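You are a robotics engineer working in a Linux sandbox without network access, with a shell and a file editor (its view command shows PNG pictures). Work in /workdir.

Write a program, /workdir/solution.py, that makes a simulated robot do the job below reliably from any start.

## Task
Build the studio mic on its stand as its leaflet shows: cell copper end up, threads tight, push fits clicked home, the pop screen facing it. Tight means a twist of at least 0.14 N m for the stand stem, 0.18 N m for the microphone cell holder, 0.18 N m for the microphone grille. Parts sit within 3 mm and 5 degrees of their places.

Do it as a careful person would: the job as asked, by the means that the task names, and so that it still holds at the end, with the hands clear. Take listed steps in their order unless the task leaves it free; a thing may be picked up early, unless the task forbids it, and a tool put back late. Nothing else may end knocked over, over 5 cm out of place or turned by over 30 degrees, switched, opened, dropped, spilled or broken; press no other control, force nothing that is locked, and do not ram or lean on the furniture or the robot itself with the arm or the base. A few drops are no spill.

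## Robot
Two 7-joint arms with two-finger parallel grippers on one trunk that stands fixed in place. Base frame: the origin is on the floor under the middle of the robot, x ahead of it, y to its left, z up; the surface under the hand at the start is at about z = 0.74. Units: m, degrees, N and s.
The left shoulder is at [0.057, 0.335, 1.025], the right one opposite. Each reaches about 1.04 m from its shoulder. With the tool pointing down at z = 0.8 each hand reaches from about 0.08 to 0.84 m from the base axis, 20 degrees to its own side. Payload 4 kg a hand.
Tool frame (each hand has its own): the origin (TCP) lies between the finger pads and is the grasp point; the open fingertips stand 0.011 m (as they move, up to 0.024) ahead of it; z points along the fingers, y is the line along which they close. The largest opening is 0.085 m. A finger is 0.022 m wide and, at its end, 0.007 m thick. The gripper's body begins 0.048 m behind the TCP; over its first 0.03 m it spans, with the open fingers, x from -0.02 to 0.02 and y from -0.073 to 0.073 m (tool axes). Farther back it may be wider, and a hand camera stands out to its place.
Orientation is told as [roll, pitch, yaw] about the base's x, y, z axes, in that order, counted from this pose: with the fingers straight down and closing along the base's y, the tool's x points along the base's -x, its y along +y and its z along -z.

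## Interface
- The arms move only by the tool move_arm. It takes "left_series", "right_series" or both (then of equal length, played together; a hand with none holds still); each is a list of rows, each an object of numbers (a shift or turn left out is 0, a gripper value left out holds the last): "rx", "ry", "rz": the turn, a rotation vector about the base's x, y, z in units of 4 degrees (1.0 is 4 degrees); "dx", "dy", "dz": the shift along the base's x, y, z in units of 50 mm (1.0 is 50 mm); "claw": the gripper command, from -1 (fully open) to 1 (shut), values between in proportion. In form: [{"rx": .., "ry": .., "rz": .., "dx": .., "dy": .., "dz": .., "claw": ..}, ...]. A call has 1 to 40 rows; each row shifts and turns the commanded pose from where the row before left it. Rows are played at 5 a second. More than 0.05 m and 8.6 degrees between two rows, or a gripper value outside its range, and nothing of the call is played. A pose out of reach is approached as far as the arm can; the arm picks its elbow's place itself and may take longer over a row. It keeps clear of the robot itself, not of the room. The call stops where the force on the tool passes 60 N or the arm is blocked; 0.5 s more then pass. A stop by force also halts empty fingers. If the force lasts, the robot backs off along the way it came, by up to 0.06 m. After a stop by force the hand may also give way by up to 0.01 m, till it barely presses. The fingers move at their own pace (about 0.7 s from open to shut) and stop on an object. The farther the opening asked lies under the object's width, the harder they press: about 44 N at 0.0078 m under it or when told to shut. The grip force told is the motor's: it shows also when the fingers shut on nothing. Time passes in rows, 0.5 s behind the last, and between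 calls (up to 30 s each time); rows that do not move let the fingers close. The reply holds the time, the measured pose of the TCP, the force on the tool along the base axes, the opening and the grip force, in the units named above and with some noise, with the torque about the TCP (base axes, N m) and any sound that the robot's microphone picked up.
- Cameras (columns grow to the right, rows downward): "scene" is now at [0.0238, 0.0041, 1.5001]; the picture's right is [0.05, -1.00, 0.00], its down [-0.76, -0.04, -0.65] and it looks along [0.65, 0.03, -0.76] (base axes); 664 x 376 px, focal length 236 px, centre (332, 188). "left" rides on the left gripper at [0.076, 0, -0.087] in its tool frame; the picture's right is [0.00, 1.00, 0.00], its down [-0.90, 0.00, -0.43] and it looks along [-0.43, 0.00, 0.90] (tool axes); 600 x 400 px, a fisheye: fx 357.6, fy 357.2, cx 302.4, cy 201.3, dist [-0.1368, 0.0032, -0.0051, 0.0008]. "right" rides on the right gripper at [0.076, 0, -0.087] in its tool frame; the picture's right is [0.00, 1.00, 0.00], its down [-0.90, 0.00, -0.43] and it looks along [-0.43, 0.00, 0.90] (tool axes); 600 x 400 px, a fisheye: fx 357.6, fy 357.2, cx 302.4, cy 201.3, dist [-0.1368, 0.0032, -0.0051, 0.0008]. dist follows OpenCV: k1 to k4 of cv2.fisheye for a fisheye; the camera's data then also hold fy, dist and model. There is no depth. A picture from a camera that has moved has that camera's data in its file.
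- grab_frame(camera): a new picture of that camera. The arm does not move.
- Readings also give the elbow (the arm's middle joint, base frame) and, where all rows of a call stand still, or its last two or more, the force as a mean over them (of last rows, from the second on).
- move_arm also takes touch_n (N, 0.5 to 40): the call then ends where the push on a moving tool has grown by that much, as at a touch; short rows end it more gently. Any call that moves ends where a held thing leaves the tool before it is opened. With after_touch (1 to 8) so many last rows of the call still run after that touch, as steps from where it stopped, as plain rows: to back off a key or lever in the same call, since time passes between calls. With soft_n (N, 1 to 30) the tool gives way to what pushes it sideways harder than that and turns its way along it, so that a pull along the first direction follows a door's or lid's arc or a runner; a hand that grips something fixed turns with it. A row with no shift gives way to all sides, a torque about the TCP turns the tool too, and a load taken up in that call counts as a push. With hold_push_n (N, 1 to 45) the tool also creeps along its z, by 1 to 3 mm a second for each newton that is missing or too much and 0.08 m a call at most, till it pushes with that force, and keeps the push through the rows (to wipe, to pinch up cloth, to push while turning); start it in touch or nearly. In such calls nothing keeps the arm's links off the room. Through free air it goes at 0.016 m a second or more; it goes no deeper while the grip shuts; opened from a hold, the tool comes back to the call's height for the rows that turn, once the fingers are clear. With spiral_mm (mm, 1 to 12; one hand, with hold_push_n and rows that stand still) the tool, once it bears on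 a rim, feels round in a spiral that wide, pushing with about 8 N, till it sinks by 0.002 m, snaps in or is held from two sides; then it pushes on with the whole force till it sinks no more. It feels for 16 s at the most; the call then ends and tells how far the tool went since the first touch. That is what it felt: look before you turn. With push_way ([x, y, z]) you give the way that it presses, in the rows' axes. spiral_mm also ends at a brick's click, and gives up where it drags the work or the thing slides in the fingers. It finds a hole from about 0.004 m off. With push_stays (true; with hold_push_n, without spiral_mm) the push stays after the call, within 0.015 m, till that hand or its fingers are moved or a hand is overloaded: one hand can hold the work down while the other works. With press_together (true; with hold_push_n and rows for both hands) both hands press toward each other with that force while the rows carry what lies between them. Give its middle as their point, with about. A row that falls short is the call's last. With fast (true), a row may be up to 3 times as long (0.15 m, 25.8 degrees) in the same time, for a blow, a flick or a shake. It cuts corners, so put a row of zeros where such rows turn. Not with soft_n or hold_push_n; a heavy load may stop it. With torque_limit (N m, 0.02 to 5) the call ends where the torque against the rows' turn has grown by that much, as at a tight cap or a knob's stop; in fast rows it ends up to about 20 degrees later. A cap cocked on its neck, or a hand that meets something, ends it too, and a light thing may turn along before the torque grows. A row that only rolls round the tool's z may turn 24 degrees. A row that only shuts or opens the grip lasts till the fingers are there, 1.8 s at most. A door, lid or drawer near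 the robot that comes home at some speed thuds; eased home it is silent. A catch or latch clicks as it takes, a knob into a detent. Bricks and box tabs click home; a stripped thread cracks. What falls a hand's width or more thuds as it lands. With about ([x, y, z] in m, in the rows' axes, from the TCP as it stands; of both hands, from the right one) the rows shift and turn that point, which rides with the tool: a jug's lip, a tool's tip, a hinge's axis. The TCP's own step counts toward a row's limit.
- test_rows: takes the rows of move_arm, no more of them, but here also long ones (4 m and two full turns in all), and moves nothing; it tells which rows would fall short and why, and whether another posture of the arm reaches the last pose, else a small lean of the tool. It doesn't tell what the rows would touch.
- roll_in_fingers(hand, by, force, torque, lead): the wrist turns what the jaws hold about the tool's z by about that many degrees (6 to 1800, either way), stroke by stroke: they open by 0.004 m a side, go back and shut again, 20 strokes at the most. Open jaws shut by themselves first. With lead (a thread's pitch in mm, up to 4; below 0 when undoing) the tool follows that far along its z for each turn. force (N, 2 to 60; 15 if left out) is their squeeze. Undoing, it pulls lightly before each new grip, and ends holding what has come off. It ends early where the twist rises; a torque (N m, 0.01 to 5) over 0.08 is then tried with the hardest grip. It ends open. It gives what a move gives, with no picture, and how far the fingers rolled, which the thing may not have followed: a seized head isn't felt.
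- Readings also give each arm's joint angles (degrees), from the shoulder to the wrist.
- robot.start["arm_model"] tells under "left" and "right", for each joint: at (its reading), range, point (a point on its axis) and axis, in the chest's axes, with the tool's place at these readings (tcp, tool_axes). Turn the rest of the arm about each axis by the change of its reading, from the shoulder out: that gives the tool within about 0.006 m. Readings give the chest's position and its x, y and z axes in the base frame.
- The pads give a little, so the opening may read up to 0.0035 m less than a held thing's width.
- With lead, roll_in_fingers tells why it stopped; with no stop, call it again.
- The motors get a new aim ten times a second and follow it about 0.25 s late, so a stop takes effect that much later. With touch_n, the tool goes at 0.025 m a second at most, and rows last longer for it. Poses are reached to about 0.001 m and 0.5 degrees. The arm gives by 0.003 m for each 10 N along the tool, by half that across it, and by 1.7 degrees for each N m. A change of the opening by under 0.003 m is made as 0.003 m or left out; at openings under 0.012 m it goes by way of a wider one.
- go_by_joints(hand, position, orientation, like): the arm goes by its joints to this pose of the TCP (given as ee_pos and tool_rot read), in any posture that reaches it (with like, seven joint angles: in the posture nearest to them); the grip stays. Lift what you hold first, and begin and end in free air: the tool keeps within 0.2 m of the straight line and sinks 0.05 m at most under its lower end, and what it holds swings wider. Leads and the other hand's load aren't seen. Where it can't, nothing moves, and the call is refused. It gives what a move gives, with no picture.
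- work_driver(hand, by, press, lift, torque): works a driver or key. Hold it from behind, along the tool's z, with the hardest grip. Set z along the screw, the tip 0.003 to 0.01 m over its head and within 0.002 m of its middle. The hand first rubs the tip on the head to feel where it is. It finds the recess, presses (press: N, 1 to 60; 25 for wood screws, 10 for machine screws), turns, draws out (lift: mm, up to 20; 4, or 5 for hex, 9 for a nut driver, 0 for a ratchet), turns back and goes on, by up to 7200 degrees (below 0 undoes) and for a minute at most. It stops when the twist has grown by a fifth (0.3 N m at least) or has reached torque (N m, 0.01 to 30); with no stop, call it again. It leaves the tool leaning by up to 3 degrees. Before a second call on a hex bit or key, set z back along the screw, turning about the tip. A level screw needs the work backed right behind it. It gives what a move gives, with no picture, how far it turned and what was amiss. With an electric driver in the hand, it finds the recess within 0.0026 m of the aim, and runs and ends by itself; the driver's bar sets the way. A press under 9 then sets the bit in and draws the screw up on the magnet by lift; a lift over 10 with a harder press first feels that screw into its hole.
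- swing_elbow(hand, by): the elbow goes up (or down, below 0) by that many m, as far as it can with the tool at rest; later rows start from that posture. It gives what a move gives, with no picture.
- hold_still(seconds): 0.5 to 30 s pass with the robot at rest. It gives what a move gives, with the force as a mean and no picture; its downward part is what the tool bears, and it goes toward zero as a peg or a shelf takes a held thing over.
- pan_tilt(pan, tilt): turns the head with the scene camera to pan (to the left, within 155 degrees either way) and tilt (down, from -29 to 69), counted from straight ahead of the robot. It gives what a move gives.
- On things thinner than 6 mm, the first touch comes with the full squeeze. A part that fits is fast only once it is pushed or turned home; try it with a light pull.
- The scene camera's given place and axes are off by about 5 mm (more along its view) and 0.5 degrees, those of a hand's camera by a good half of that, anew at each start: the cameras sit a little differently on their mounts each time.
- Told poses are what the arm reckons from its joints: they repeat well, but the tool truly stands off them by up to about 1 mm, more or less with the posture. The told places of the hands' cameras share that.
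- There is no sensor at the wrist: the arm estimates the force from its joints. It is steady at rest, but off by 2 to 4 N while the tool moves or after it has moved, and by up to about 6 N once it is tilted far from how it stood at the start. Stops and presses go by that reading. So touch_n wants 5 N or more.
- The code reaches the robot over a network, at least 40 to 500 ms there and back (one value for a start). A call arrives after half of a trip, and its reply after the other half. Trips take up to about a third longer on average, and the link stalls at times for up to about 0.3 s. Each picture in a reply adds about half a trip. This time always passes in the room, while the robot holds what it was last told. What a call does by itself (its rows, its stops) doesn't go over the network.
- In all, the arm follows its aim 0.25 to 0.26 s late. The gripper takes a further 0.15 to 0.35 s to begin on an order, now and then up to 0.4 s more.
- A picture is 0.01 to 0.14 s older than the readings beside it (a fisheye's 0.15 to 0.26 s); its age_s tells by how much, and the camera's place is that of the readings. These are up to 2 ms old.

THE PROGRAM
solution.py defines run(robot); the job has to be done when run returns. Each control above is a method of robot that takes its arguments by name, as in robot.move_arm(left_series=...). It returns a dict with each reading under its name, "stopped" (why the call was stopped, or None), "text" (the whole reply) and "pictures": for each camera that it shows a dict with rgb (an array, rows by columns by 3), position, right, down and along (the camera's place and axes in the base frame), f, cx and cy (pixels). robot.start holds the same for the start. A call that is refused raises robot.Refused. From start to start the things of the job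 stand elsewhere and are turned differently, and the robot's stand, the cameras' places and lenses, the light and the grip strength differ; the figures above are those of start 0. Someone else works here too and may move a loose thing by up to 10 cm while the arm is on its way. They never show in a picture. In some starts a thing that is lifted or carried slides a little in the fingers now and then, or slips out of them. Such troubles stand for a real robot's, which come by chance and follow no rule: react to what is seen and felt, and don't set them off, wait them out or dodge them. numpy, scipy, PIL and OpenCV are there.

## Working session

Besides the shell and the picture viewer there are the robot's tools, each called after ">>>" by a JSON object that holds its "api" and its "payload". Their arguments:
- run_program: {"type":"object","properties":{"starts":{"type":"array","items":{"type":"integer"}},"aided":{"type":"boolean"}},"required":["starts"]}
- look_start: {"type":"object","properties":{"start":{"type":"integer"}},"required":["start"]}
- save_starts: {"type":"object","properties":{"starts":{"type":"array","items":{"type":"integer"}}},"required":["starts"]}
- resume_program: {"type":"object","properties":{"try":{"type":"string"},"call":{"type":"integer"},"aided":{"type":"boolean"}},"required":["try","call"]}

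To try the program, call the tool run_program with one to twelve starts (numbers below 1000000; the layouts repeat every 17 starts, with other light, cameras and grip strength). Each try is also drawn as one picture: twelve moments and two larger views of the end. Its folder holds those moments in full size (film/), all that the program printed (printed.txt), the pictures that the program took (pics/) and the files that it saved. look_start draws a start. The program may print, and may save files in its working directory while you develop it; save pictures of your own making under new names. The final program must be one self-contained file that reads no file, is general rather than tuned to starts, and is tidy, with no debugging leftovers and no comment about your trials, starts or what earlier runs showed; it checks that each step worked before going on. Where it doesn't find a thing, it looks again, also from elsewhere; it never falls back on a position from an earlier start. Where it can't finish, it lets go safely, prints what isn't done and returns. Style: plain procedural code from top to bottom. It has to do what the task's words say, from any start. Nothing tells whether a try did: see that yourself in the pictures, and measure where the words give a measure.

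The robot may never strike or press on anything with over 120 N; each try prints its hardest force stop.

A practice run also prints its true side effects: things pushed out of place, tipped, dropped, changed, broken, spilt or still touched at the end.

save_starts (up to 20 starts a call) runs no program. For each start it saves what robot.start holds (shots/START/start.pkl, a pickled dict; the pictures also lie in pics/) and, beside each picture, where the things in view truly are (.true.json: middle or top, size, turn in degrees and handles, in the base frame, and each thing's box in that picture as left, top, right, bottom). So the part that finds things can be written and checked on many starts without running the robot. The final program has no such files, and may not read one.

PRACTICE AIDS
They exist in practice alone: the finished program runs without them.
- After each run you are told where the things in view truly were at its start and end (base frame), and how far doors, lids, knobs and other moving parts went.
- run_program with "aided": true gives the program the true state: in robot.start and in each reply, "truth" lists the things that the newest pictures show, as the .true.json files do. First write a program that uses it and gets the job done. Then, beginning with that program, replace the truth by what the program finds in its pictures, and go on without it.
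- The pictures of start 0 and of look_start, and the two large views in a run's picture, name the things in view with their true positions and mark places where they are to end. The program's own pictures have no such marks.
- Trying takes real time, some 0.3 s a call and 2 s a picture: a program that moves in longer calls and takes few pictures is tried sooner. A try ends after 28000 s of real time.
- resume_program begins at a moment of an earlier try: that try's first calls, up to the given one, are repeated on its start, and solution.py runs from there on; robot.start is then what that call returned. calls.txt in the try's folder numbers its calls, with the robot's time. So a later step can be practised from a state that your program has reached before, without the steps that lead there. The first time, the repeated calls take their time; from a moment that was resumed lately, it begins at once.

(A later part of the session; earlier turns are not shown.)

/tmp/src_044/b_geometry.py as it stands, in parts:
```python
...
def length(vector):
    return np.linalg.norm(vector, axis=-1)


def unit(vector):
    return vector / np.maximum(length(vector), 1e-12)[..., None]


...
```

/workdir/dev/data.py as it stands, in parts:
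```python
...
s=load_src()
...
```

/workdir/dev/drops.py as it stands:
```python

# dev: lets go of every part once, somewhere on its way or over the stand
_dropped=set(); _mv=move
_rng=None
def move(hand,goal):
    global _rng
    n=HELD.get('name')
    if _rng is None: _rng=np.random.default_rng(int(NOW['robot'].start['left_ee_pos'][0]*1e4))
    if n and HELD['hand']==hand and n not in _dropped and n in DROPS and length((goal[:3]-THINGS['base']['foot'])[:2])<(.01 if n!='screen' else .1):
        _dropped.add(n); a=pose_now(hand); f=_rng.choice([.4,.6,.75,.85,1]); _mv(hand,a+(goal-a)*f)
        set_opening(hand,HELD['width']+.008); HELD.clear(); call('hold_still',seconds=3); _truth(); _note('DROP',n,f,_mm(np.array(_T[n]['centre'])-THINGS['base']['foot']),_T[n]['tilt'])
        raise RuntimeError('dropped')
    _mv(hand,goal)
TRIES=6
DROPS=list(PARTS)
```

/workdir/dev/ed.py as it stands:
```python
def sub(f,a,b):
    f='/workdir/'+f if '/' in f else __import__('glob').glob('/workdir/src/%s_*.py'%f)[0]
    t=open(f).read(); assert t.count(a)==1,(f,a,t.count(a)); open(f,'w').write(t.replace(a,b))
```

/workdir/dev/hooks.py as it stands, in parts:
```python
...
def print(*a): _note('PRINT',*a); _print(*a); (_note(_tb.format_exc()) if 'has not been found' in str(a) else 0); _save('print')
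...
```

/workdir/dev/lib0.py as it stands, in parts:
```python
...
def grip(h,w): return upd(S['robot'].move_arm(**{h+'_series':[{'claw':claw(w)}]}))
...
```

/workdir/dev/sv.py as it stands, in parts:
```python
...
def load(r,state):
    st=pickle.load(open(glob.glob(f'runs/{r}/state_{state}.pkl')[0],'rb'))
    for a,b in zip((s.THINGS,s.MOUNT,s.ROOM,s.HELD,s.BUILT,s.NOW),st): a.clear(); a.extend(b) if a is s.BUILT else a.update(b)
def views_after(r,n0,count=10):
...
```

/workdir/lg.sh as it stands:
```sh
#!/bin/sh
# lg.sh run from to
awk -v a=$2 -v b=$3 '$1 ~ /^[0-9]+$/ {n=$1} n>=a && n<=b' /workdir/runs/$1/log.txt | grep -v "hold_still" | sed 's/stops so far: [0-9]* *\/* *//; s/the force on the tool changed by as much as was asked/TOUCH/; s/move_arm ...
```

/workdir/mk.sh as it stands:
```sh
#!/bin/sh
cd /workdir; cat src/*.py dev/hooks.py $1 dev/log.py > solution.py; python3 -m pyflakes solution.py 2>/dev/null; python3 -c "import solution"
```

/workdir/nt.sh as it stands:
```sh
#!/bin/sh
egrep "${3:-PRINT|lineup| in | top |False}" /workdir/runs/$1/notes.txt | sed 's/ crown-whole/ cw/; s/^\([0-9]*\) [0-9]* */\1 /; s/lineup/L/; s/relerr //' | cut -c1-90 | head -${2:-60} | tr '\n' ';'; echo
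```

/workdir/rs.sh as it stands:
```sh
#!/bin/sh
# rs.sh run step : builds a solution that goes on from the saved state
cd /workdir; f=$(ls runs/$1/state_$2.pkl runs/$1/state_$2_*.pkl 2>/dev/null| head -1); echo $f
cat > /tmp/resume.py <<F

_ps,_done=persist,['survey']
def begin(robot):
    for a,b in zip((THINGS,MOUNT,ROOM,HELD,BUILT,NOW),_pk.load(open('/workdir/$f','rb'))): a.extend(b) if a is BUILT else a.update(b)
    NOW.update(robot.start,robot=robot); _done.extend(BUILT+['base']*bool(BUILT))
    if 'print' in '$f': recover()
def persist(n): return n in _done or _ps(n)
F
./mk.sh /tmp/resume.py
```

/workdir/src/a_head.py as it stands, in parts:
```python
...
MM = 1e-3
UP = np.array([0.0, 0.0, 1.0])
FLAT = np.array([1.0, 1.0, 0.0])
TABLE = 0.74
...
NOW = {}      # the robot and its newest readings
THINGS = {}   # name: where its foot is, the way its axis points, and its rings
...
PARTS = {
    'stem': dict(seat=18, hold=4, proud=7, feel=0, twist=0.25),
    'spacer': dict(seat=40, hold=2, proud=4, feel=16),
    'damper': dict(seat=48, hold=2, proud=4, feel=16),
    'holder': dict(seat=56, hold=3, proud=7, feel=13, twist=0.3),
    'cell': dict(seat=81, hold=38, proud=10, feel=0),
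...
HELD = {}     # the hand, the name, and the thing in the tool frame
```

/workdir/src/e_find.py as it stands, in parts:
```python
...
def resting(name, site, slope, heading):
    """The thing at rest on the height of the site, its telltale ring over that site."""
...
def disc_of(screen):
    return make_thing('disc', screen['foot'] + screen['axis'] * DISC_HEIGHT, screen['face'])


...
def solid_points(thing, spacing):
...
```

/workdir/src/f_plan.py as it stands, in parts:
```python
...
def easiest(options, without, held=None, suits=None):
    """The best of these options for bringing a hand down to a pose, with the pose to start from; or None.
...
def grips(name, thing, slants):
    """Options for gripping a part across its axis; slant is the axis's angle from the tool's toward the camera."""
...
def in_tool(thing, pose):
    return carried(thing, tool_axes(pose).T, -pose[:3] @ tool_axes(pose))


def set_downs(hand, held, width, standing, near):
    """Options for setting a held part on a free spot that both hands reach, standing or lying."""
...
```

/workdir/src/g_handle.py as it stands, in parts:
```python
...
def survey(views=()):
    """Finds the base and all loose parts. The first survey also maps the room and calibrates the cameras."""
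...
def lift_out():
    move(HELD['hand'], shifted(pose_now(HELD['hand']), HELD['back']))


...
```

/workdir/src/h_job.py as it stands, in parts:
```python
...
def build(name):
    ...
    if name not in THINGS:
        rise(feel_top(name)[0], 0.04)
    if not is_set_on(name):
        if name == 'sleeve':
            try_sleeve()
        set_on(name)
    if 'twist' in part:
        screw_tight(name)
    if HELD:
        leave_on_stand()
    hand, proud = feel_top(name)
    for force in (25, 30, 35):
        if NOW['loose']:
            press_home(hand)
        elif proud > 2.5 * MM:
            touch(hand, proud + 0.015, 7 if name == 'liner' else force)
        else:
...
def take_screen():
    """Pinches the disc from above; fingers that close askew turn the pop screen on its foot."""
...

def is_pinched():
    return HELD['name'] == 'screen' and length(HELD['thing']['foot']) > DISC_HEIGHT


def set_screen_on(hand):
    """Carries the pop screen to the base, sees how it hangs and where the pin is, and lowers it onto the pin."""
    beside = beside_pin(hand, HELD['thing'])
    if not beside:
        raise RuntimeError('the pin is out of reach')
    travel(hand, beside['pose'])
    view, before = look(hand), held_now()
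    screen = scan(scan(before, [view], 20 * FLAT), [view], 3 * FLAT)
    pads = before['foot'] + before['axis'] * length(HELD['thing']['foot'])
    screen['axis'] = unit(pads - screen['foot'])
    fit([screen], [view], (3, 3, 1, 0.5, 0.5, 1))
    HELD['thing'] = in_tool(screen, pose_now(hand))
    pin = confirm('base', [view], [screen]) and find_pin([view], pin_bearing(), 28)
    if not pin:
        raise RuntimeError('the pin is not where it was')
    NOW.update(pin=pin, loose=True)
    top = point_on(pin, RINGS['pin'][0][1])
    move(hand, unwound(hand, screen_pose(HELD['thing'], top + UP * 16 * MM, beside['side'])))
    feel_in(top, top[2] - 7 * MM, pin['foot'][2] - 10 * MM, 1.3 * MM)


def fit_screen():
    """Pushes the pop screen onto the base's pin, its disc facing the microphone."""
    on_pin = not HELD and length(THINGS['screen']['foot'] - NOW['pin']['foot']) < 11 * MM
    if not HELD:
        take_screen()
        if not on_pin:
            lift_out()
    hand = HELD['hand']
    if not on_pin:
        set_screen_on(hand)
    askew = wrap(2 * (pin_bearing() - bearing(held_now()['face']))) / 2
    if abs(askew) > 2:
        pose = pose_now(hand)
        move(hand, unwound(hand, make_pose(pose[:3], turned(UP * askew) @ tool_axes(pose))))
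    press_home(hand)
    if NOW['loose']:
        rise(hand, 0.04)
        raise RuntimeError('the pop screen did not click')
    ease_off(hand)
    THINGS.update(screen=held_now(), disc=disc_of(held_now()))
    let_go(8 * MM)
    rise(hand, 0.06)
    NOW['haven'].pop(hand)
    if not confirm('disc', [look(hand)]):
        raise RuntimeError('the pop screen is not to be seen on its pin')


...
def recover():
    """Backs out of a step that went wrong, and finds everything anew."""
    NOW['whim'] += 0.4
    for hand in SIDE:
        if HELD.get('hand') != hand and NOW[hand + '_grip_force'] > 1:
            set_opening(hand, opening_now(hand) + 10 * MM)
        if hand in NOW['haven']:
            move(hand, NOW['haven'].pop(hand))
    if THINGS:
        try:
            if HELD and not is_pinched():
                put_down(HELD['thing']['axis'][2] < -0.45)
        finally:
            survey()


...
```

>>> {"api": "resume_program", "payload": {"try": "044_start61", "call": 850, "aided": true}}

```text
start 61: the program crashed; ended at 1906 s after 106 calls; force stops 0; side effects: none; picture: runs/046_start61/film.png
truly, at the start (base frame, m): microphone stand base middle [0.608, 0.027, 0.755], turned -95.0 degrees; brass spacer middle [0.461, 0.144, 0.744], turned -68.0 degrees; orange rubber damper middle [0.666, -0.121, 0.744], turned -103.0 degrees; copper-topped cell middle [0.534, 0.257, 0.765], turned 159.0 degrees; red trim ring middle [0.453, 0.316, 0.744], turned 145.0 degrees; yellow foam liner middle [0.642, -0.209, 0.754], turned -72.0 degrees; stand stem middle [0.49, -0.279, 0.753], turned -93.0 degrees; microphone cell holder middle [0.42, -0.069, 0.761], turned -163.0 degrees; blue microphone sleeve middle [0.769, -0.246, 0.761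], turned -147.0 degrees; microphone preamplifier middle [0.618, 0.167, 0.759], turned -42.0 degrees; microphone capsule middle [0.533, -0.086, 0.751], turned 149.0 degrees; microphone grille middle [0.464, -0.161, 0.763], turned -56.0 degrees; pop screen middle [0.73, 0.156, 0.855], turned -95.0 degrees; brass thumb nut middle [0.595, -0.463, 0.895], turned -90.0 degrees; orange tray middle [0.677, -0.35, 0.754], turned -90.0 degrees
truly, at the end (base frame, m): microphone stand base middle [0.608, 0.027, 0.755], turned -97.0 degrees; stand stem middle [0.608, 0.027, 0.782], turned -7.0 degrees; microphone cell holder middle [0.608, 0.027, 0.826], turned 20.0 degrees; blue microphone sleeve middle [0.608, 0.027, 0.847], turned -35.0 degrees; microphone grille middle [0.608, 0.026, 0.918], turned 171.0 degrees; pop screen middle [0.695, 0.21, 0.746], turned -44.0 degrees; brass thumb nut middle [0.595, -0.463, 0.895], turned -90.0 degrees; valve guard middle [0.595, -0.56, 0.881], turned -90.0 degrees; valve middle [0.595, -0.51, 0.828], turned -90.0 degrees; valve middle [0.595, -0.56, 0.828], turned -90.0 degrees; brass thumb nut middle [0.595, -0.657, 0.895], turned -90.0 degrees; valve middle [0.595, -0.61, 0.828], turned -90.0 degrees; peg board middle [0.728, 0.131, 0.754], turned -95.0 degrees; valve amplifier volume knob middle [0.55, -0.648, 0.767], turned to 0.0 degrees (shut -135.0, open 135.0); valve amplifier middle [0.627, -0.56, 0.82], turned -90.0 degrees
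truly, parts that move: valve amplifier volume knob turns from -135 (shut) to 135 (open) degrees: 0 at the start, 0 to 0 on the way, 0 at the end
screen: the 'face' has not been found
screen: dropped
Traceback (most recent call last):
  File "solution.py", line 1655, in run
    def run(robot): _run(Logged(robot))
                    ~~~~^^^^^^^^^^^^^^^
  File "solution.py", line 1560, in run
    if not persist(name):
           ~~~~~~~^^^^^^
  File "solution.py", line 1615, in persist
    def persist(n): return n in _done or _ps(n)
                                         ~~~^^^
  File "solution.py", line 1591, in g
    r=f(*a,**k)
  File "solution.py", line 1547, in persist
    step()
    ~~~~^^
  File "solution.py", line 1480, in fit_screen
    take_screen()
    ~~~~~~~~~~~^^
  File "solution.py", line 1435, in take_screen
    shift_part('screen')
    ~~~~~~~~~~^^^^^^^^^^
  File "solution.py", line 1138, in shift_part
    grip = easiest(grips(name, thing, slants), [name], suits=has_spot)
                   ~~~~~^^^^^^^^^^^^^^^^^^^^^
  File "solution.py", line 870, in grips
    width = 2 * MM * max(ring[2] for ring in thing['rings'] if ring[1] > height - corner)
                     ~~~^^^^^^^^^^^^^^^^^^^^^^^^^^^^^^^^^^^^^^^^^^^^^^^^^^^^^^^^^^^^^^^^^
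ValueError: max() iterable argument is empty
```

```bash
cd /workdir && PYTHONPATH=dev python3 - <<'E'
from ed import sub
sub('a',"'screen': dict(seat=18, hold=159.5, proud=9, clicks=True),","'screen': dict(seat=18, hold=70),")
E
ls runs/046_start61/state*; ./rs.sh 046_start61 $(ls runs/046_start61/state_print* | sed 's/.*state_//; s/.pkl//' | sort -t_ -k2 -n | tail -1); echo TRIES=2 >> /tmp/resume.py; ./mk.sh /tmp/resume.py
```

```text
runs/046_start61/state_print_0.pkl
runs/046_start61/state_print_63.pkl
runs/046_start61/state_screen_0.pkl
runs/046_start61/state_print_63.pkl
```

>>> {"api": "resume_program", "payload": {"try": "046_start61", "call": 913, "aided": true}}

```text
start 61: the program ran to its end; ended at 2121 s after 186 calls; force stops 0; side effects: none; picture: runs/047_start61/film.png
truly, at the start (base frame, m): microphone stand base middle [0.608, 0.027, 0.755], turned -95.0 degrees; brass spacer middle [0.461, 0.144, 0.744], turned -68.0 degrees; orange rubber damper middle [0.666, -0.121, 0.744], turned -103.0 degrees; copper-topped cell middle [0.534, 0.257, 0.765], turned 159.0 degrees; red trim ring middle [0.453, 0.316, 0.744], turned 145.0 degrees; yellow foam liner middle [0.642, -0.209, 0.754], turned -72.0 degrees; stand stem middle [0.49, -0.279, 0.753], turned -93.0 degrees; microphone cell holder middle [0.42, -0.069, 0.761], turned -163.0 degrees; blue microphone sleeve middle [0.769, -0.246, 0.761], turned -147.0 degrees; microphone preamplifier middle [0.618, 0.167, 0.759], turned -42.0 degrees; microphone capsule middle [0.533, -0.086, 0.751], turned 149.0 degrees; microphone grille middle [0.464, -0.161, 0.763], turned -56.0 degrees; pop screen middle [0.73, 0.156, 0.855], turned -95.0 degrees; brass thumb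 nut middle [0.595, -0.463, 0.895], turned -90.0 degrees; orange tray middle [0.677, -0.35, 0.754], turned -90.0 degrees
truly, at the end (base frame, m): microphone stand base middle [0.608, 0.027, 0.755], turned -97.0 degrees; microphone cell holder middle [0.608, 0.027, 0.826], turned 20.0 degrees; blue microphone sleeve middle [0.608, 0.027, 0.847], turned -35.0 degrees; microphone grille middle [0.608, 0.026, 0.918], turned 171.0 degrees; pop screen middle [0.699, 0.206, 0.746], turned -40.0 degrees; brass thumb nut middle [0.595, -0.463, 0.895], turned -90.0 degrees; valve guard middle [0.595, -0.56, 0.881], turned -90.0 degrees; valve middle [0.595, -0.51, 0.828], turned -90.0 degrees; valve middle [0.595, -0.56, 0.828], turned -90.0 degrees; brass thumb nut middle [0.595, -0.657, 0.895], turned -90.0 degrees; valve middle [0.595, -0.61, 0.828], turned -90.0 degrees; valve amplifier volume knob middle [0.55, -0.648, 0.767], turned to 0.0 degrees (shut -135.0, open 135.0); valve amplifier middle [0.627, -0.56, 0.82], turned -90.0 degrees
truly, parts that move: valve amplifier volume knob turns from -135 (shut) to 135 (open) degrees: 0 at the start, 0 to 0 on the way, 0 at the end
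screen: the fingers did not get hold of the screen
screen: the fingers did not get hold of the screen
not fitted: screen
```

```bash
cd /workdir && ./nt.sh 047_start61 8 "."; n=$(grep -m1 "PRINT" runs/047_start61/notes.txt | cut -d' ' -f1); ./lg.sh 047_start61 $((n-2)) $((n-1)) 150; cp runs/046_start61/state_print_63.pkl runs/047_start61/state_x_0.pkl; python3 dev/sv.py 047_start61 x_0 screen
```

```text
43 survey missing ['fallen disc'];43 STEP screen;43 take screen left [-32.0, 18.0, 43.0] c8.2;50 confirm screen True 0.84 [-70.6,-74.3,16.2] tilt92.0 yaw-44;59 PRINT screen: the fingers did not get hold of the screen;107 survey missing ['fallen disc'];107 take screen left [-33.0, 18.0, 45.0] c8.1;114 confirm screen True 0.85 [-68.5,-77.2,16.2] tilt92.0 yaw-42;
57 1928.5 left=1 p[0.6869,0.2039,0.7708] r[12.1,-35.1,-141.1] q[-2,81,2,22,-32,98,-38] ey0.35 F[-1.1,0.9,1.2] Mz0.06 w0.014
58 1929.8 left=1 p[0.6869,0.2038,0.7707] r[12.1,-35.1,-141.2] q[-2,81,2,22,-32,98,-38] ey0.35 F[-1.1,0.8,1.3] Mz0.07 w0.008
10 4s [0.695, 0.21, 0.746] 92 -44.0
screen [670. 183. 749.] [ 0.69  0.72 -0.01] [0.91]
disc [740. 257. 744.] [0.02 0.02 1.  ] [0.]
```

View /workdir/v/a.png

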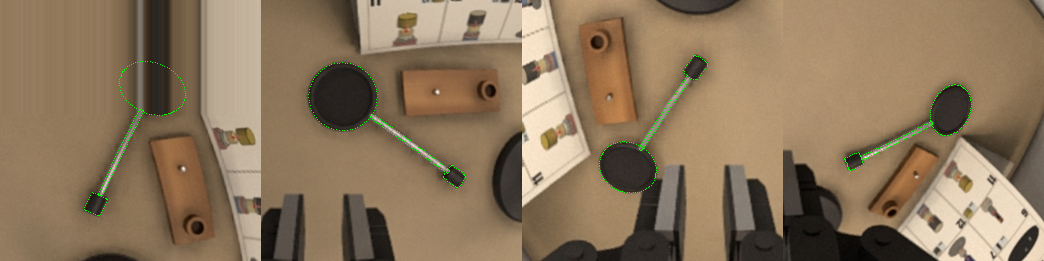

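```bash
cd /workdir && PYTHONPATH=dev python3 - <<'E'
from ed import sub
sub('a',"(20, 130, 2.5, 0, 'metal')","(20, 130, 4, 0, 'metal')")
sub('e',"if 'disc' in THINGS and point[2] < TABLE + 0.1:","if 'disc' in THINGS and point[2] < THINGS['disc']['foot'][2] - 0.07:")
E
./rs.sh 046_start61 print_63; echo TRIES=2 >> /tmp/resume.py; ./mk.sh /tmp/resume.py
```

```text
runs/046_start61/state_print_63.pkl
```

>>> {"api": "resume_program", "payload": {"try": "046_start61", "call": 913, "aided": true}}

```text
start 61: the program crashed; ended at 2117 s after 189 calls; force stops 0; side effects: mc pop is still touched; picture: runs/048_start61/film.png
truly, at the start (base frame, m): microphone stand base middle [0.608, 0.027, 0.755], turned -95.0 degrees; brass spacer middle [0.461, 0.144, 0.744], turned -68.0 degrees; orange rubber damper middle [0.666, -0.121, 0.744], turned -103.0 degrees; copper-topped cell middle [0.534, 0.257, 0.765], turned 159.0 degrees; red trim ring middle [0.453, 0.316, 0.744], turned 145.0 degrees; yellow foam liner middle [0.642, -0.209, 0.754], turned -72.0 degrees; stand stem middle [0.49, -0.279, 0.753], turned -93.0 degrees; microphone cell holder middle [0.42, -0.069, 0.761], turned -163.0 degrees; blue microphone sleeve middle [0.769, -0.246, 0.761], turned -147.0 degrees; microphone preamplifier middle [0.618, 0.167, 0.759], turned -42.0 degrees; microphone capsule middle [0.533, -0.086, 0.751], turned 149.0 degrees; microphone grille middle [0.464, -0.161, 0.763], turned -56.0 degrees; pop screen middle [0.73, 0.156, 0.855], turned -95.0 degrees; brass thumb nut middle [0.595, -0.463, 0.895], turned -90.0 degrees; orange tray middle [0.677, -0.35, 0.754], turned -90.0 degrees
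truly, at the end (base frame, m): microphone stand base middle [0.608, 0.027, 0.755], turned -97.0 degrees; stand stem middle [0.608, 0.027, 0.782], turned -7.0 degrees; microphone cell holder middle [0.608, 0.027, 0.826], turned 20.0 degrees; blue microphone sleeve middle [0.608, 0.027, 0.847], turned -35.0 degrees; microphone grille middle [0.608, 0.026, 0.918], turned 171.0 degrees; pop screen middle [0.442, 0.29, 1.015], turned 26.0 degrees; brass thumb nut middle [0.595, -0.463, 0.895], turned -90.0 degrees; valve guard middle [0.595, -0.56, 0.881], turned -90.0 degrees; valve middle [0.595, -0.51, 0.828], turned -90.0 degrees; valve middle [0.595, -0.56, 0.828], turned -90.0 degrees; brass thumb nut middle [0.595, -0.657, 0.895], turned -90.0 degrees; valve middle [0.595, -0.61, 0.828], turned -90.0 degrees; peg board middle [0.728, 0.131, 0.754], turned -95.0 degrees; valve amplifier volume knob middle [0.55, -0.648, 0.767], turned to 0.0 degrees (shut -135.0, open 135.0); valve amplifier middle [0.627, -0.56, 0.82], turned -90.0 degrees
truly, parts that move: valve amplifier volume knob turns from -135 (shut) to 135 (open) degrees: 0 at the start, 0 to 0 on the way, 0 at the end
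screen: no hand gets at the screen
screen: the 'screen' has not been found
Traceback (most recent call last):
  File "solution.py", line 1640, in run
    def run(robot): _run(Logged(robot))
                    ~~~~^^^^^^^^^^^^^^^
  File "solution.py", line 1561, in run
    recover()
    ~~~~~~~^^
  File "solution.py", line 1534, in recover
    put_down(HELD['thing']['axis'][2] < -0.45)
    ~~~~~~~~^^^^^^^^^^^^^^^^^^^^^^^^^^^^^^^^^^
  File "solution.py", line 1591, in g
    r=f(*a,**k)
  File "solution.py", line 1120, in put_down
    THINGS[name] = dict(thing, foot=thing['foot'] * FLAT + resting(name, UP * TABLE, 90 * standing, 0)['foot'] * UP, axis=axis)
                                                           ~~~~~~~^^^^^^^^^^^^^^^^^^^^^^^^^^^^^^^^^^^^
  File "solution.py", line 559, in resting
    telltale = np.mean([ring[:2] for ring in RINGS[name] if ring[4] == LOOKS[name][0]])
                                                                       ~~~~~^^^^^^
KeyError: 'screen'
```

```bash
cd /workdir && PYTHONPATH=dev python3 - <<'E'
from ed import sub
sub('g',"""    axis = UP if standing else unit(thing['axis'] * FLAT)
    THINGS[name] = dict(thing, foot=thing['foot'] * FLAT + resting(name, UP * TABLE, 90 * standing, 0)['foot'] * UP, axis=axis)
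""","""    axis, height = (UP, 0) if standing else (unit(thing['axis'] * FLAT), max(ring[2] for ring in thing['rings']))
    THINGS[name] = dict(thing, foot=thing['foot'] * FLAT + UP * (TABLE + height * MM), axis=axis)
""")
sub('h',"""        except RuntimeError as trouble:
            print(f'{name}: {trouble}')""","""        except (RuntimeError, ValueError) as trouble:
            print(f'{name}: {trouble}')""")
sub('h',"""    except RuntimeError as trouble:
        print(trouble)""","""    except (RuntimeError, ValueError, KeyError) as trouble:
        print(f'the hands could not be parked: {trouble}')""")
E
./rs.sh 046_start61 print_63; echo TRIES=4 >> /tmp/resume.py; ./mk.sh /tmp/resume.py
```

```text
runs/046_start61/state_print_63.pkl
```

>>> {"api": "resume_program", "payload": {"try": "046_start61", "call": 913, "aided": true}}

```text
start 61: the program ran to its end; ended at 2229 s after 252 calls; force stops 0; side effects: none; picture: runs/049_start61/film.png
truly, at the start (base frame, m): microphone stand base middle [0.608, 0.027, 0.755], turned -95.0 degrees; brass spacer middle [0.461, 0.144, 0.744], turned -68.0 degrees; orange rubber damper middle [0.666, -0.121, 0.744], turned -103.0 degrees; copper-topped cell middle [0.534, 0.257, 0.765], turned 159.0 degrees; red trim ring middle [0.453, 0.316, 0.744], turned 145.0 degrees; yellow foam liner middle [0.642, -0.209, 0.754], turned -72.0 degrees; stand stem middle [0.49, -0.279, 0.753], turned -93.0 degrees; microphone cell holder middle [0.42, -0.069, 0.761], turned -163.0 degrees; blue microphone sleeve middle [0.769, -0.246, 0.761], turned -147.0 degrees; microphone preamplifier middle [0.618, 0.167, 0.759], turned -42.0 degrees; microphone capsule middle [0.533, -0.086, 0.751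], turned 149.0 degrees; microphone grille middle [0.464, -0.161, 0.763], turned -56.0 degrees; pop screen middle [0.73, 0.156, 0.855], turned -95.0 degrees; brass thumb nut middle [0.595, -0.463, 0.895], turned -90.0 degrees; orange tray middle [0.677, -0.35, 0.754], turned -90.0 degrees
truly, at the end (base frame, m): microphone stand base middle [0.608, 0.027, 0.755], turned -97.0 degrees; microphone cell holder middle [0.608, 0.027, 0.826], turned 20.0 degrees; blue microphone sleeve middle [0.608, 0.027, 0.847], turned -35.0 degrees; microphone grille middle [0.608, 0.026, 0.918], turned 171.0 degrees; pop screen middle [0.695, 0.21, 0.746], turned -44.0 degrees; brass thumb nut middle [0.595, -0.463, 0.895], turned -90.0 degrees; valve guard middle [0.595, -0.56, 0.881], turned -90.0 degrees; valve middle [0.595, -0.51, 0.828], turned -90.0 degrees; valve middle [0.595, -0.56, 0.828], turned -90.0 degrees; brass thumb nut middle [0.595, -0.657, 0.895], turned -90.0 degrees; valve middle [0.595, -0.61, 0.828], turned -90.0 degrees; valve amplifier volume knob middle [0.55, -0.648, 0.767], turned to 0.0 degrees (shut -135.0, open 135.0); valve amplifier middle [0.627, -0.56, 0.82], turned -90.0 degrees
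truly, parts that move: valve amplifier volume knob turns from -135 (shut) to 135 (open) degrees: 0 at the start, 0 to 0 on the way, 0 at the end
screen: no hand gets at the screen
screen: no hand gets at the screen
screen: no hand gets at the screen
screen: no hand gets at the screen
not fitted: screen
```

```bash
cd /workdir && ls runs/049_start61/state*; cat > /tmp/a.py <<'E'
import sys; sys.path.insert(0,'dev')
from sv import *
import collections
def trial(name):
    th=s.THINGS[name]
    for hold in (70,30,2):
      s.PARTS['screen']['hold']=hold
      for sl in (55,45,-45,-55,90,-90):
        g=s.grips(name,th,{sl:0}); st=abs(sl)<60
        def has(grip):
            held=s.in_tool(th,grip['pose']); return s.easiest(s.set_downs(grip['hand'],held,grip['width'],st,th['foot']),(),held)
        a=s.easiest(g,[name]); b=a and s.easiest(g,[name],suits=has)
        print(hold,sl,len(g),a and '%.1f'%a['cost'],b and '%.1f'%b['cost'],end='; ')
      print()
load('049_start61','screen_*'); trial('screen')
load('045_start61','print_20'); V,T=views_after('045_start61',20); s.tour=lambda:V; s.survey(); trial('screen')
E
python3 /tmp/a.py
```

```text
runs/049_start61/state_print_148.pkl
runs/049_start61/state_print_198.pkl
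runs/049_start61/state_print_252.pkl
runs/049_start61/state_print_43.pkl
runs/049_start61/state_print_97.pkl
runs/049_start61/state_screen_43.pkl
70 55 8 None None; 70 45 8 None None; 70 -45 8 None None; 70 -55 8 None None; 70 90 24 None None; 70 -90 24 None None; 
30 55 24 None None; 30 45 24 None None; 30 -45 24 None None; 30 -55 24 None None; 30 90 28 None None; 30 -90 28 None None; 
2 55 24 None None; 2 45 24 None None; 2 -45 24 None None; 2 -55 24 None None; 2 90 28 2.5 2.7; 2 -90 28 2.5 2.5; 
70 55 28 None None; 70 45 28 None None; 70 -45 28 None None; 70 -55 28 None None; 70 90 28 None None; 70 -90 28 None None; 
30 55 28 None None; 30 45 28 None None; 30 -45 28 None None; 30 -55 28 None None; 30 90 28 None None; 30 -90 28 None None; 
2 55 12 None None; 2 45 12 None None; 2 -45 12 None None; 2 -55 12 None None; 2 90 20 5.5 None; 2 -90 20 3.7 None; 
```

```bash
cd /workdir && PYTHONPATH=dev python3 - <<'E'
from ed import sub
sub('a',"dict(seat=18, hold=70)","dict(seat=18, hold=2)")
sub('f',"solid_points(thing, 4)[:, 2].min()","max(solid_points(thing, 4)[:, 2].min(), TABLE)")
sub('g',"{55: 0, 45: 1, 35: 2, -55: 2}","{55: 0, 45: 1, 35: 2, -55: 2, -45: 2}")
sub('f',"""    if held:
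        blocks += [solid_points(thing, 7) for thing in ([held, disc_of(held)] if 'face' in held else [held])]
""","""    blocks += load_points(held) if held else []
""")
sub('f','''def hand_body(''','''def load_points(held):
    return [solid_points(thing, 7) for thing in ([held, disc_of(held)] if 'face' in held else [held])]


def hand_body(''')
sub('f',"solid_points(held, 7), []","np.vstack(load_points(held)), []")
E
sed -i 's/(70,30,2)/(2,)/' /tmp/a.py; python3 /tmp/a.py; ./rs.sh 046_start61 print_63; echo TRIES=3 >> /tmp/resume.py; ./mk.sh /tmp/resume.py
```

```text
2 55 4 5.6 5.9; 2 45 4 None None; 2 -45 4 None None; 2 -55 4 5.9 None; 2 90 16 2.8 2.8; 2 -90 16 2.6 3.0; 
2 55 12 None None; 2 45 12 None None; 2 -45 12 None None; 2 -55 12 None None; 2 90 20 5.5 5.5; 2 -90 20 3.7 3.7; 
runs/046_start61/state_print_63.pkl
```

>>> {"api": "resume_program", "payload": {"try": "046_start61", "call": 913, "aided": true}}

```text
start 61: the program ran to its end; ended at 2151 s after 197 calls; force stops 0; side effects: none; picture: runs/050_start61/film.png
truly, at the start (base frame, m): microphone stand base middle [0.608, 0.027, 0.755], turned -95.0 degrees; brass spacer middle [0.461, 0.144, 0.744], turned -68.0 degrees; orange rubber damper middle [0.666, -0.121, 0.744], turned -103.0 degrees; copper-topped cell middle [0.534, 0.257, 0.765], turned 159.0 degrees; red trim ring middle [0.453, 0.316, 0.744], turned 145.0 degrees; yellow foam liner middle [0.642, -0.209, 0.754], turned -72.0 degrees; stand stem middle [0.49, -0.279, 0.753], turned -93.0 degrees; microphone cell holder middle [0.42, -0.069, 0.761], turned -163.0 degrees; blue microphone sleeve middle [0.769, -0.246, 0.761], turned -147.0 degrees; microphone preamplifier middle [0.618, 0.167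, 0.759], turned -42.0 degrees; microphone capsule middle [0.533, -0.086, 0.751], turned 149.0 degrees; microphone grille middle [0.464, -0.161, 0.763], turned -56.0 degrees; pop screen middle [0.73, 0.156, 0.855], turned -95.0 degrees; brass thumb nut middle [0.595, -0.463, 0.895], turned -90.0 degrees; orange tray middle [0.677, -0.35, 0.754], turned -90.0 degrees
truly, at the end (base frame, m): microphone stand base middle [0.608, 0.027, 0.755], turned -97.0 degrees; red trim ring middle [0.607, 0.026, 0.89], turned -32.0 degrees; stand stem middle [0.608, 0.027, 0.782], turned -7.0 degrees; microphone cell holder middle [0.608, 0.027, 0.826], turned 20.0 degrees; blue microphone sleeve middle [0.608, 0.027, 0.847], turned -35.0 degrees; microphone preamplifier middle [0.608, 0.026, 0.893], turned -159.0 degrees; microphone grille middle [0.608, 0.026, 0.918], turned 171.0 degrees; pop screen middle [0.562, 0.032, 0.861], turned -97.0 degrees; brass thumb nut middle [0.595, -0.463, 0.895], turned -90.0 degrees; valve guard middle [0.595, -0.56, 0.881], turned -90.0 degrees; valve middle [0.595, -0.51, 0.828], turned -90.0 degrees; valve middle [0.595, -0.56, 0.828], turned -90.0 degrees; brass thumb nut middle [0.595, -0.657, 0.895], turned -90.0 degrees; valve middle [0.595, -0.61, 0.828], turned -90.0 degrees; valve amplifier volume knob middle [0.55, -0.648, 0.767], turned to 0.0 degrees (shut -135.0, open 135.0); valve amplifier middle [0.627, -0.56, 0.82], turned -90.0 degrees
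truly, parts that move: valve amplifier volume knob turns from -135 (shut) to 135 (open) degrees: 0 at the start, 0 to 0 on the way, 0 at the end
screen: the screen is not where it was
the microphone is built
```

```bash
cd /workdir && ./nt.sh 050_start61 20 "take|confirm|hold|put| in "; PYTHONPATH=dev python3 - <<'E'
from ed import sub
src=open('src/h_job.py').read()
sub('h',src[src.index('def is_pinched'):src.index('def set_screen_on')],'')
sub('h',"if HELD and not is_pinched():","if HELD:")
sub('h',"""    on_pin = not HELD and length(THINGS['screen']['foot'] - NOW['pin']['foot']) < 11 * MM
    if not HELD:
        take_screen()
        if not on_pin:
            lift_out()
    hand = HELD['hand']
    if not on_pin:
        set_screen_on(hand)
""","""    on_pin = length(THINGS['screen']['foot'] - NOW['pin']['foot']) < 11 * MM
    take_screen()
    hand = HELD['hand']
    if not on_pin:
        lift_out()
        set_screen_on(hand)
""")
E
./mk.sh dev/drops.py
```

```text
43 take screen left [-30.0, 28.0, 47.0] c5.3;50 confirm screen True 0.80 [-72.0,-75.3,16.0] tilt92.0 yaw-44;71 hold screen True 0.62 [-9.8,-0.1,28.4] [4.9,5.2,-2.0] tilt4.0 yaw-45;75 put (True,) 0.7384;75 take screen left [-0.0, -0.0, -44.0] c-8.7;85 confirm disc False 0.00 ?;130 take screen right [-26.0, 20.0, 52.0] c2.4;141 confirm screen True 0.74 [-63.6,-80.0,19.0] tilt89.0 yaw141;156 hold screen True 0.80 [-10.1,-0.2,28.2] [1.1,-0.9,2.3] tilt1.0 yaw-150;160 put (True,) 0.7418;160 take screen right [0.0, -0.0, 26.0] c-8.6;170 confirm disc True 0.68 ?;183 confirm base True 0.82 [-0.1,-1.5,0.0] tilt0.0 yaw-97;189 in screen [-0.2,0.3,19.4];195 confirm disc True 0.81 ?;
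```

>>> {"api": "run_program", "payload": {"starts": [68,73,79,82], "aided": true}}

```text
start 68: the program ran to its end; ended at 2187 s after 1088 calls; force stops 0; side effects: none; picture: runs/051_start68/film.png
truly, at the start (base frame, m): microphone stand base middle [0.562, 0.104, 0.755], turned -89.0 degrees; brass spacer middle [0.689, 0.064, 0.744], turned 156.0 degrees; orange rubber damper middle [0.748, 0.076, 0.744], turned -108.0 degrees; copper-topped cell middle [0.664, 0.394, 0.765], turned 29.0 degrees; red trim ring middle [0.655, 0.254, 0.744], turned 38.0 degrees; yellow foam liner middle [0.584, 0.227, 0.754], turned 160.0 degrees; stand stem middle [0.519, -0.022, 0.753], turned 119.0 degrees; microphone cell holder middle [0.861, 0.359, 0.761], turned 172.0 degrees; blue microphone sleeve middle [0.696, -0.053, 0.773], turned -95.0 degrees; microphone preamplifier middle [0.674, 0.165, 0.759], turned -3.0 degrees; microphone capsule middle [0.455, -0.078, 0.751], turned -41.0 degrees; microphone grille middle [0.614, -0.149, 0.763], turned -72.0 degrees; pop screen middle [0.776, 0.31, 0.855], turned -94.0 degrees; brass thumb nut middle [0.645, -0.363, 0.895], turned -90.0 degrees; valve middle [0.645, -0.41, 0.828], turned -90.0 degrees; orange tray middle [0.727, -0.25, 0.754], turned -90.0 degrees
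truly, at the end (base frame, m): microphone stand base middle [0.548, 0.083, 0.755], turned -91.0 degrees; brass spacer middle [0.549, 0.083, 0.784], turned 3.0 degrees; orange rubber damper middle [0.549, 0.083, 0.792], turned 151.0 degrees; copper-topped cell middle [0.596, 0.206, 0.765], turned -22.0 degrees; red trim ring middle [0.655, 0.254, 0.744], turned 38.0 degrees; yellow foam liner middle [0.584, 0.227, 0.755], turned 160.0 degrees; stand stem middle [0.548, 0.083, 0.782], turned -130.0 degrees; microphone cell holder middle [0.548, 0.083, 0.826], turned -41.0 degrees; blue microphone sleeve middle [0.696, -0.053, 0.773], turned -95.0 degrees; microphone preamplifier middle [0.674, 0.165, 0.759], turned -3.0 degrees; microphone capsule middle [0.455, -0.078, 0.751], turned -41.0 degrees; microphone grille middle [0.614, -0.149, 0.763], turned -72.0 degrees; pop screen middle [0.776, 0.31, 0.855], turned -94.0 degrees; valve guard middle [0.645, -0.46, 0.881], turned -90.0 degrees; brass thumb nut middle [0.645, -0.363, 0.895], turned -90.0 degrees; brass thumb nut middle [0.645, -0.557, 0.895], turned -90.0 degrees
stem: dropped
spacer: dropped
damper: the fingers did not get hold of the damper
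damper: the left hand fell short of its aim
damper: dropped
holder: dropped
holder: it slipped out of the fingers
cell: dropped
cell: the cell is neither to be seen nor on the stand
cell: the cell is neither to be seen nor on the stand
cell: the cell is neither to be seen nor on the stand
cell: the cell is neither to be seen nor on the stand
cell: the cell is neither to be seen nor on the stand
not fitted: cell, sleeve, preamp, capsule, ring, liner, grille, screen

start 73: the program ran to its end; ended at 706 s after 479 calls; force stops 0; side effects: none; picture: runs/051_start73/film.png
truly, at the start (base frame, m): microphone stand base middle [0.647, 0.007, 0.755], turned -83.0 degrees; brass spacer middle [0.449, 0.09, 0.744], turned 121.0 degrees; orange rubber damper middle [0.489, 0.018, 0.744], turned -100.0 degrees; copper-topped cell middle [0.492, 0.05, 0.765], turned -71.0 degrees; red trim ring middle [0.472, 0.163, 0.744], turned -97.0 degrees; yellow foam liner middle [0.491, -0.048, 0.754], turned -35.0 degrees; stand stem middle [0.527, -0.143, 0.753], turned -132.0 degrees; microphone cell holder middle [0.602, 0.314, 0.761], turned -169.0 degrees; blue microphone sleeve middle [0.531, -0.273, 0.761], turned 39.0 degrees; microphone preamplifier middle [0.511, 0.271, 0.759], turned -10.0 degrees; microphone capsule middle [0.706, -0.093, 0.751], turned -78.0 degrees; microphone grille middle [0.408, -0.123, 0.763], turned -1.0 degrees; pop screen middle [0.69, 0.206, 0.855], turned -95.0 degrees; brass thumb nut middle [0.595, -0.463, 0.895], turned -90.0 degrees; peg board middle [0.688, 0.181, 0.754], turned -95.0 degrees
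truly, at the end (base frame, m): microphone stand base middle [0.594, 0.035, 0.755], turned -86.0 degrees; brass spacer middle [0.449, 0.09, 0.744], turned 121.0 degrees; orange rubber damper middle [0.489, 0.018, 0.744], turned -100.0 degrees; copper-topped cell middle [0.492, 0.05, 0.765], turned -71.0 degrees; red trim ring middle [0.472, 0.163, 0.744], turned -97.0 degrees; yellow foam liner middle [0.491, -0.048, 0.754], turned -35.0 degrees; stand stem middle [0.594, 0.035, 0.787], turned 11.0 degrees; microphone cell holder middle [0.602, 0.317, 0.761], turned 103.0 degrees; blue microphone sleeve middle [0.531, -0.273, 0.761], turned 39.0 degrees; microphone preamplifier middle [0.511, 0.271, 0.759], turned -10.0 degrees; microphone capsule middle [0.706, -0.093, 0.751], turned -78.0 degrees; microphone grille middle [0.408, -0.123, 0.763], turned -1.0 degrees; pop screen middle [0.69, 0.206, 0.855], turned -95.0 degrees; brass thumb nut middle [0.595, -0.463, 0.895], turned -90.0 degrees; valve guard middle [0.595, -0.56, 0.881], turned -90.0 degrees; valve middle [0.595, -0.51, 0.828], turned -90.0 degrees
base: the fingers did not get hold of the base
stem: dropped
stem: the fingers did not get hold of the stem
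stem: no hand gets at the stem
stem: no hand gets at the stem
stem: no hand gets at the stem
stem: no hand gets at the stem
not fitted: stem, spacer, damper, holder, cell, sleeve, preamp, capsule, ring, liner, grille, screen

start 79: the program ran to its end; ended at 740 s after 472 calls; force stops 0; side effects: none; picture: runs/051_start79/film.png
truly, at the start (base frame, m): microphone stand base middle [0.628, -0.008, 0.755], turned -83.0 degrees; brass spacer middle [0.484, 0.108, 0.744], turned 118.0 degrees; orange rubber damper middle [0.404, 0.008, 0.744], turned 67.0 degrees; copper-topped cell middle [0.757, 0.184, 0.765], turned -91.0 degrees; red trim ring middle [0.51, -0.122, 0.744], turned 118.0 degrees; yellow foam liner middle [0.738, 0.078, 0.754], turned 83.0 degrees; stand stem middle [0.658, -0.151, 0.753], turned 114.0 degrees; microphone cell holder middle [0.505, -0.017, 0.761], turned 7.0 degrees; blue microphone sleeve middle [0.577, 0.121, 0.761], turned -114.0 degrees; microphone preamplifier middle [0.465, 0.191, 0.759], turned -161.0 degrees; microphone capsule middle [0.712, -0.214, 0.751], turned -51.0 degrees; microphone grille middle [0.563, -0.288, 0.763], turned 11.0 degrees; pop screen middle [0.707, 0.205, 0.855], turned -90.0 degrees; peg board middle [0.707, 0.18, 0.754], turned -90.0 degrees; brass thumb nut middle [0.595, -0.463, 0.895], turned -90.0 degrees
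truly, at the end (base frame, m): microphone stand base middle [0.608, -0.009, 0.755], turned -83.0 degrees; brass spacer middle [0.484, 0.108, 0.744], turned 118.0 degrees; orange rubber damper middle [0.404, 0.008, 0.744], turned 67.0 degrees; copper-topped cell middle [0.757, 0.184, 0.765], turned -91.0 degrees; red trim ring middle [0.51, -0.122, 0.744], turned 118.0 degrees; yellow foam liner middle [0.738, 0.078, 0.754], turned 83.0 degrees; stand stem middle [0.565, 0.003, 0.782], turned -54.0 degrees; microphone cell holder middle [0.424, -0.197, 0.77], turned 44.0 degrees; blue microphone sleeve middle [0.577, 0.121, 0.761], turned -114.0 degrees; microphone preamplifier middle [0.465, 0.191, 0.759], turned -161.0 degrees; microphone capsule middle [0.712, -0.214, 0.751], turned -51.0 degrees; microphone grille middle [0.563, -0.288, 0.763], turned 11.0 degrees; pop screen middle [0.707, 0.205, 0.855], turned -90.0 degrees; brass thumb nut middle [0.595, -0.463, 0.895], turned -90.0 degrees; valve guard middle [0.595, -0.56, 0.881], turned -90.0 degrees; valve middle [0.595, -0.51, 0.828], turned -90.0 degrees
stem: dropped
stem: the stem is neither to be seen nor on the stand
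stem: the stem is neither to be seen nor on the stand
stem: the stem is neither to be seen nor on the stand
stem: the stem is neither to be seen nor on the stand
stem: no hand gets at the stem
not fitted: stem, spacer, damper, holder, cell, sleeve, preamp, capsule, ring, liner, grille, screen

start 82: the program ran to its end; ended at 1834 s after 1069 calls; force stops 0; side effects: none; picture: runs/051_start82/film.png
truly, at the start (base frame, m): microphone stand base middle [0.637, 0.02, 0.755], turned -90.0 degrees; brass spacer middle [0.682, -0.079, 0.744], turned -43.0 degrees; orange rubber damper middle [0.526, -0.092, 0.744], turned -84.0 degrees; copper-topped cell middle [0.753, -0.028, 0.765], turned 56.0 degrees; red trim ring middle [0.733, 0.208, 0.744], turned -174.0 degrees; yellow foam liner middle [0.567, -0.289, 0.754], turned 7.0 degrees; stand stem middle [0.684, -0.159, 0.753], turned 170.0 degrees; microphone cell holder middle [0.337, 0.087, 0.761], turned 1.0 degrees; blue microphone sleeve middle [0.564, -0.183, 0.761], turned 147.0 degrees; microphone preamplifier middle [0.466, 0.104, 0.759], turned -88.0 degrees; microphone capsule middle [0.522, 0.065, 0.751], turned -3.0 degrees; microphone grille middle [0.718, -0.259, 0.763], turned 84.0 degrees; pop screen middle [0.628, 0.213, 0.855], turned -120.0 degrees; brass thumb nut middle [0.595, -0.463, 0.895], turned -90.0 degrees; valve middle [0.595, -0.51, 0.828], turned -90.0 degrees; orange tray middle [0.677, -0.35, 0.754], turned -90.0 degrees
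truly, at the end (base frame, m): microphone stand base middle [0.605, 0.02, 0.755], turned -89.0 degrees; copper-topped cell middle [0.557, -0.03, 0.759], turned 81.0 degrees; red trim ring middle [0.733, 0.208, 0.744], turned -174.0 degrees; yellow foam liner middle [0.567, -0.289, 0.754], turned 7.0 degrees; stand stem middle [0.605, 0.02, 0.782], turned -33.0 degrees; microphone cell holder middle [0.605, 0.02, 0.826], turned -165.0 degrees; blue microphone sleeve middle [0.564, -0.183, 0.761], turned 147.0 degrees; microphone preamplifier middle [0.466, 0.104, 0.759], turned -88.0 degrees; microphone capsule middle [0.522, 0.065, 0.751], turned -3.0 degrees; microphone grille middle [0.718, -0.259, 0.763], turned 84.0 degrees; pop screen middle [0.628, 0.213, 0.855], turned -120.0 degrees; brass thumb nut middle [0.595, -0.463, 0.895], turned -90.0 degrees; valve guard middle [0.595, -0.56, 0.881], turned -90.0 degrees; valve middle [0.595, -0.51, 0.828], turned -90.0 degrees; valve middle [0.595, -0.56, 0.828], turned -90.0 degrees; brass thumb nut middle [0.595, -0.657, 0.895], turned -90.0 degrees
stem: the stem is not where it was
stem: dropped
stem: it slipped out of the fingers
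spacer: dropped
damper: dropped
holder: dropped
cell: dropped
cell: the cell is neither to be seen nor on the stand
cell: the cell is neither to be seen nor on the stand
cell: the cell is neither to be seen nor on the stand
cell: the cell is neither to be seen nor on the stand
cell: no hand gets at the cell
not fitted: cell, sleeve, preamp, capsule, ring, liner, grille, screen
```

```bash
cd /workdir; for r in 68 73 79 82; do ./nt.sh 051_start$r 30 "DROP|PRINT.*(hold|short|slipped|where)"; done; python3 dev/sv.py 051_start68 print_$(grep -m1 "cell: dropped" runs/051_start68/notes.txt | cut -d' ' -f1) cell; cp v/a.png /tmp/1.png;  python3 dev/sv.py 051_start73 print_$(grep -m1 "stem: dropped" runs/051_start73/notes.txt | cut -d' ' -f1) stem; cp v/a.png /tmp/2.png; python3 dev/sv.py 051_start79 print_$(grep -m1 "stem: dropped" runs/051_start79/notes.txt | cut -d' ' -f1) stem; cp v/a.png /tmp/3.png; python3 dev/sv.py 051_start82 print_$(grep -m1 "cell: dropped" runs/051_start82/notes.txt | cut -d' ' -f1) cell; python3 -c "
import cv2,numpy as np
cv2.imwrite('v/a.png',cv2.resize(np.vstack([cv2.imread(f) for f in('/tmp/1.png','/tmp/2.png','/tmp/3.png','v/a.png')]),None,fx=.85,fy=.85,interpolation=cv2.INTER_AREA))"
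```

```text
128 DROP stem 1.0 [0.7,-0.5,47.0] 0;230 DROP spacer 0.6 [141.0,-20.5,4.0] 0;326 PRINT damper: the fingers did not get hold of the damper;327 PRINT damper: the left hand fell short of its aim;419 DROP damper 0.75 [6.8,-35.4,22.0] 0;560 DROP holder 0.75 [-51.6,-156.2,18.0] 104;560 PRINT holder: dropped;626 PRINT holder: it slipped out of the fingers;772 DROP cell 0.6 [46.1,122.9,25.0] 0;
62 PRINT base: the fingers did not get hold of the base;179 DROP stem 1.0 [0.3,-0.9,47.0] 0;231 PRINT stem: the fingers did not get hold of the stem;479 PRINT not fitted: stem, spacer, damper, holder, cell, sleeve, preamp, capsule, ring, l;
154 DROP stem 0.85 [-42.6,12.4,42.0] 0;472 PRINT not fitted: stem, spacer, damper, holder, cell, sleeve, preamp, capsule, ring, l;
103 PRINT stem: the stem is not where it was;169 DROP stem 0.4 [-128.2,-1.7,24.0] 0;240 PRINT stem: it slipped out of the fingers;349 DROP spacer 0.75 [19.4,-24.5,22.0] 0;447 DROP damper 0.75 [-18.6,-27.5,22.0] 0;578 DROP holder 0.6 [-105.7,-66.0,18.0] 104;578 PRINT holder: dropped;754 DROP cell 0.4 [-47.6,-49.6,19.0] 58;
10 4s [0.596, 0.206, 0.765] 0 -22.0
10 4s [0.594, 0.035, 0.787] 0 11.0
stem [598. 321. 753.] [0.97 0.23 0.  ] [0.56]
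10 5s [0.565, 0.003, 0.782] 0 -54.0
10 5s [0.557, -0.03, 0.759] 58 81.0
```

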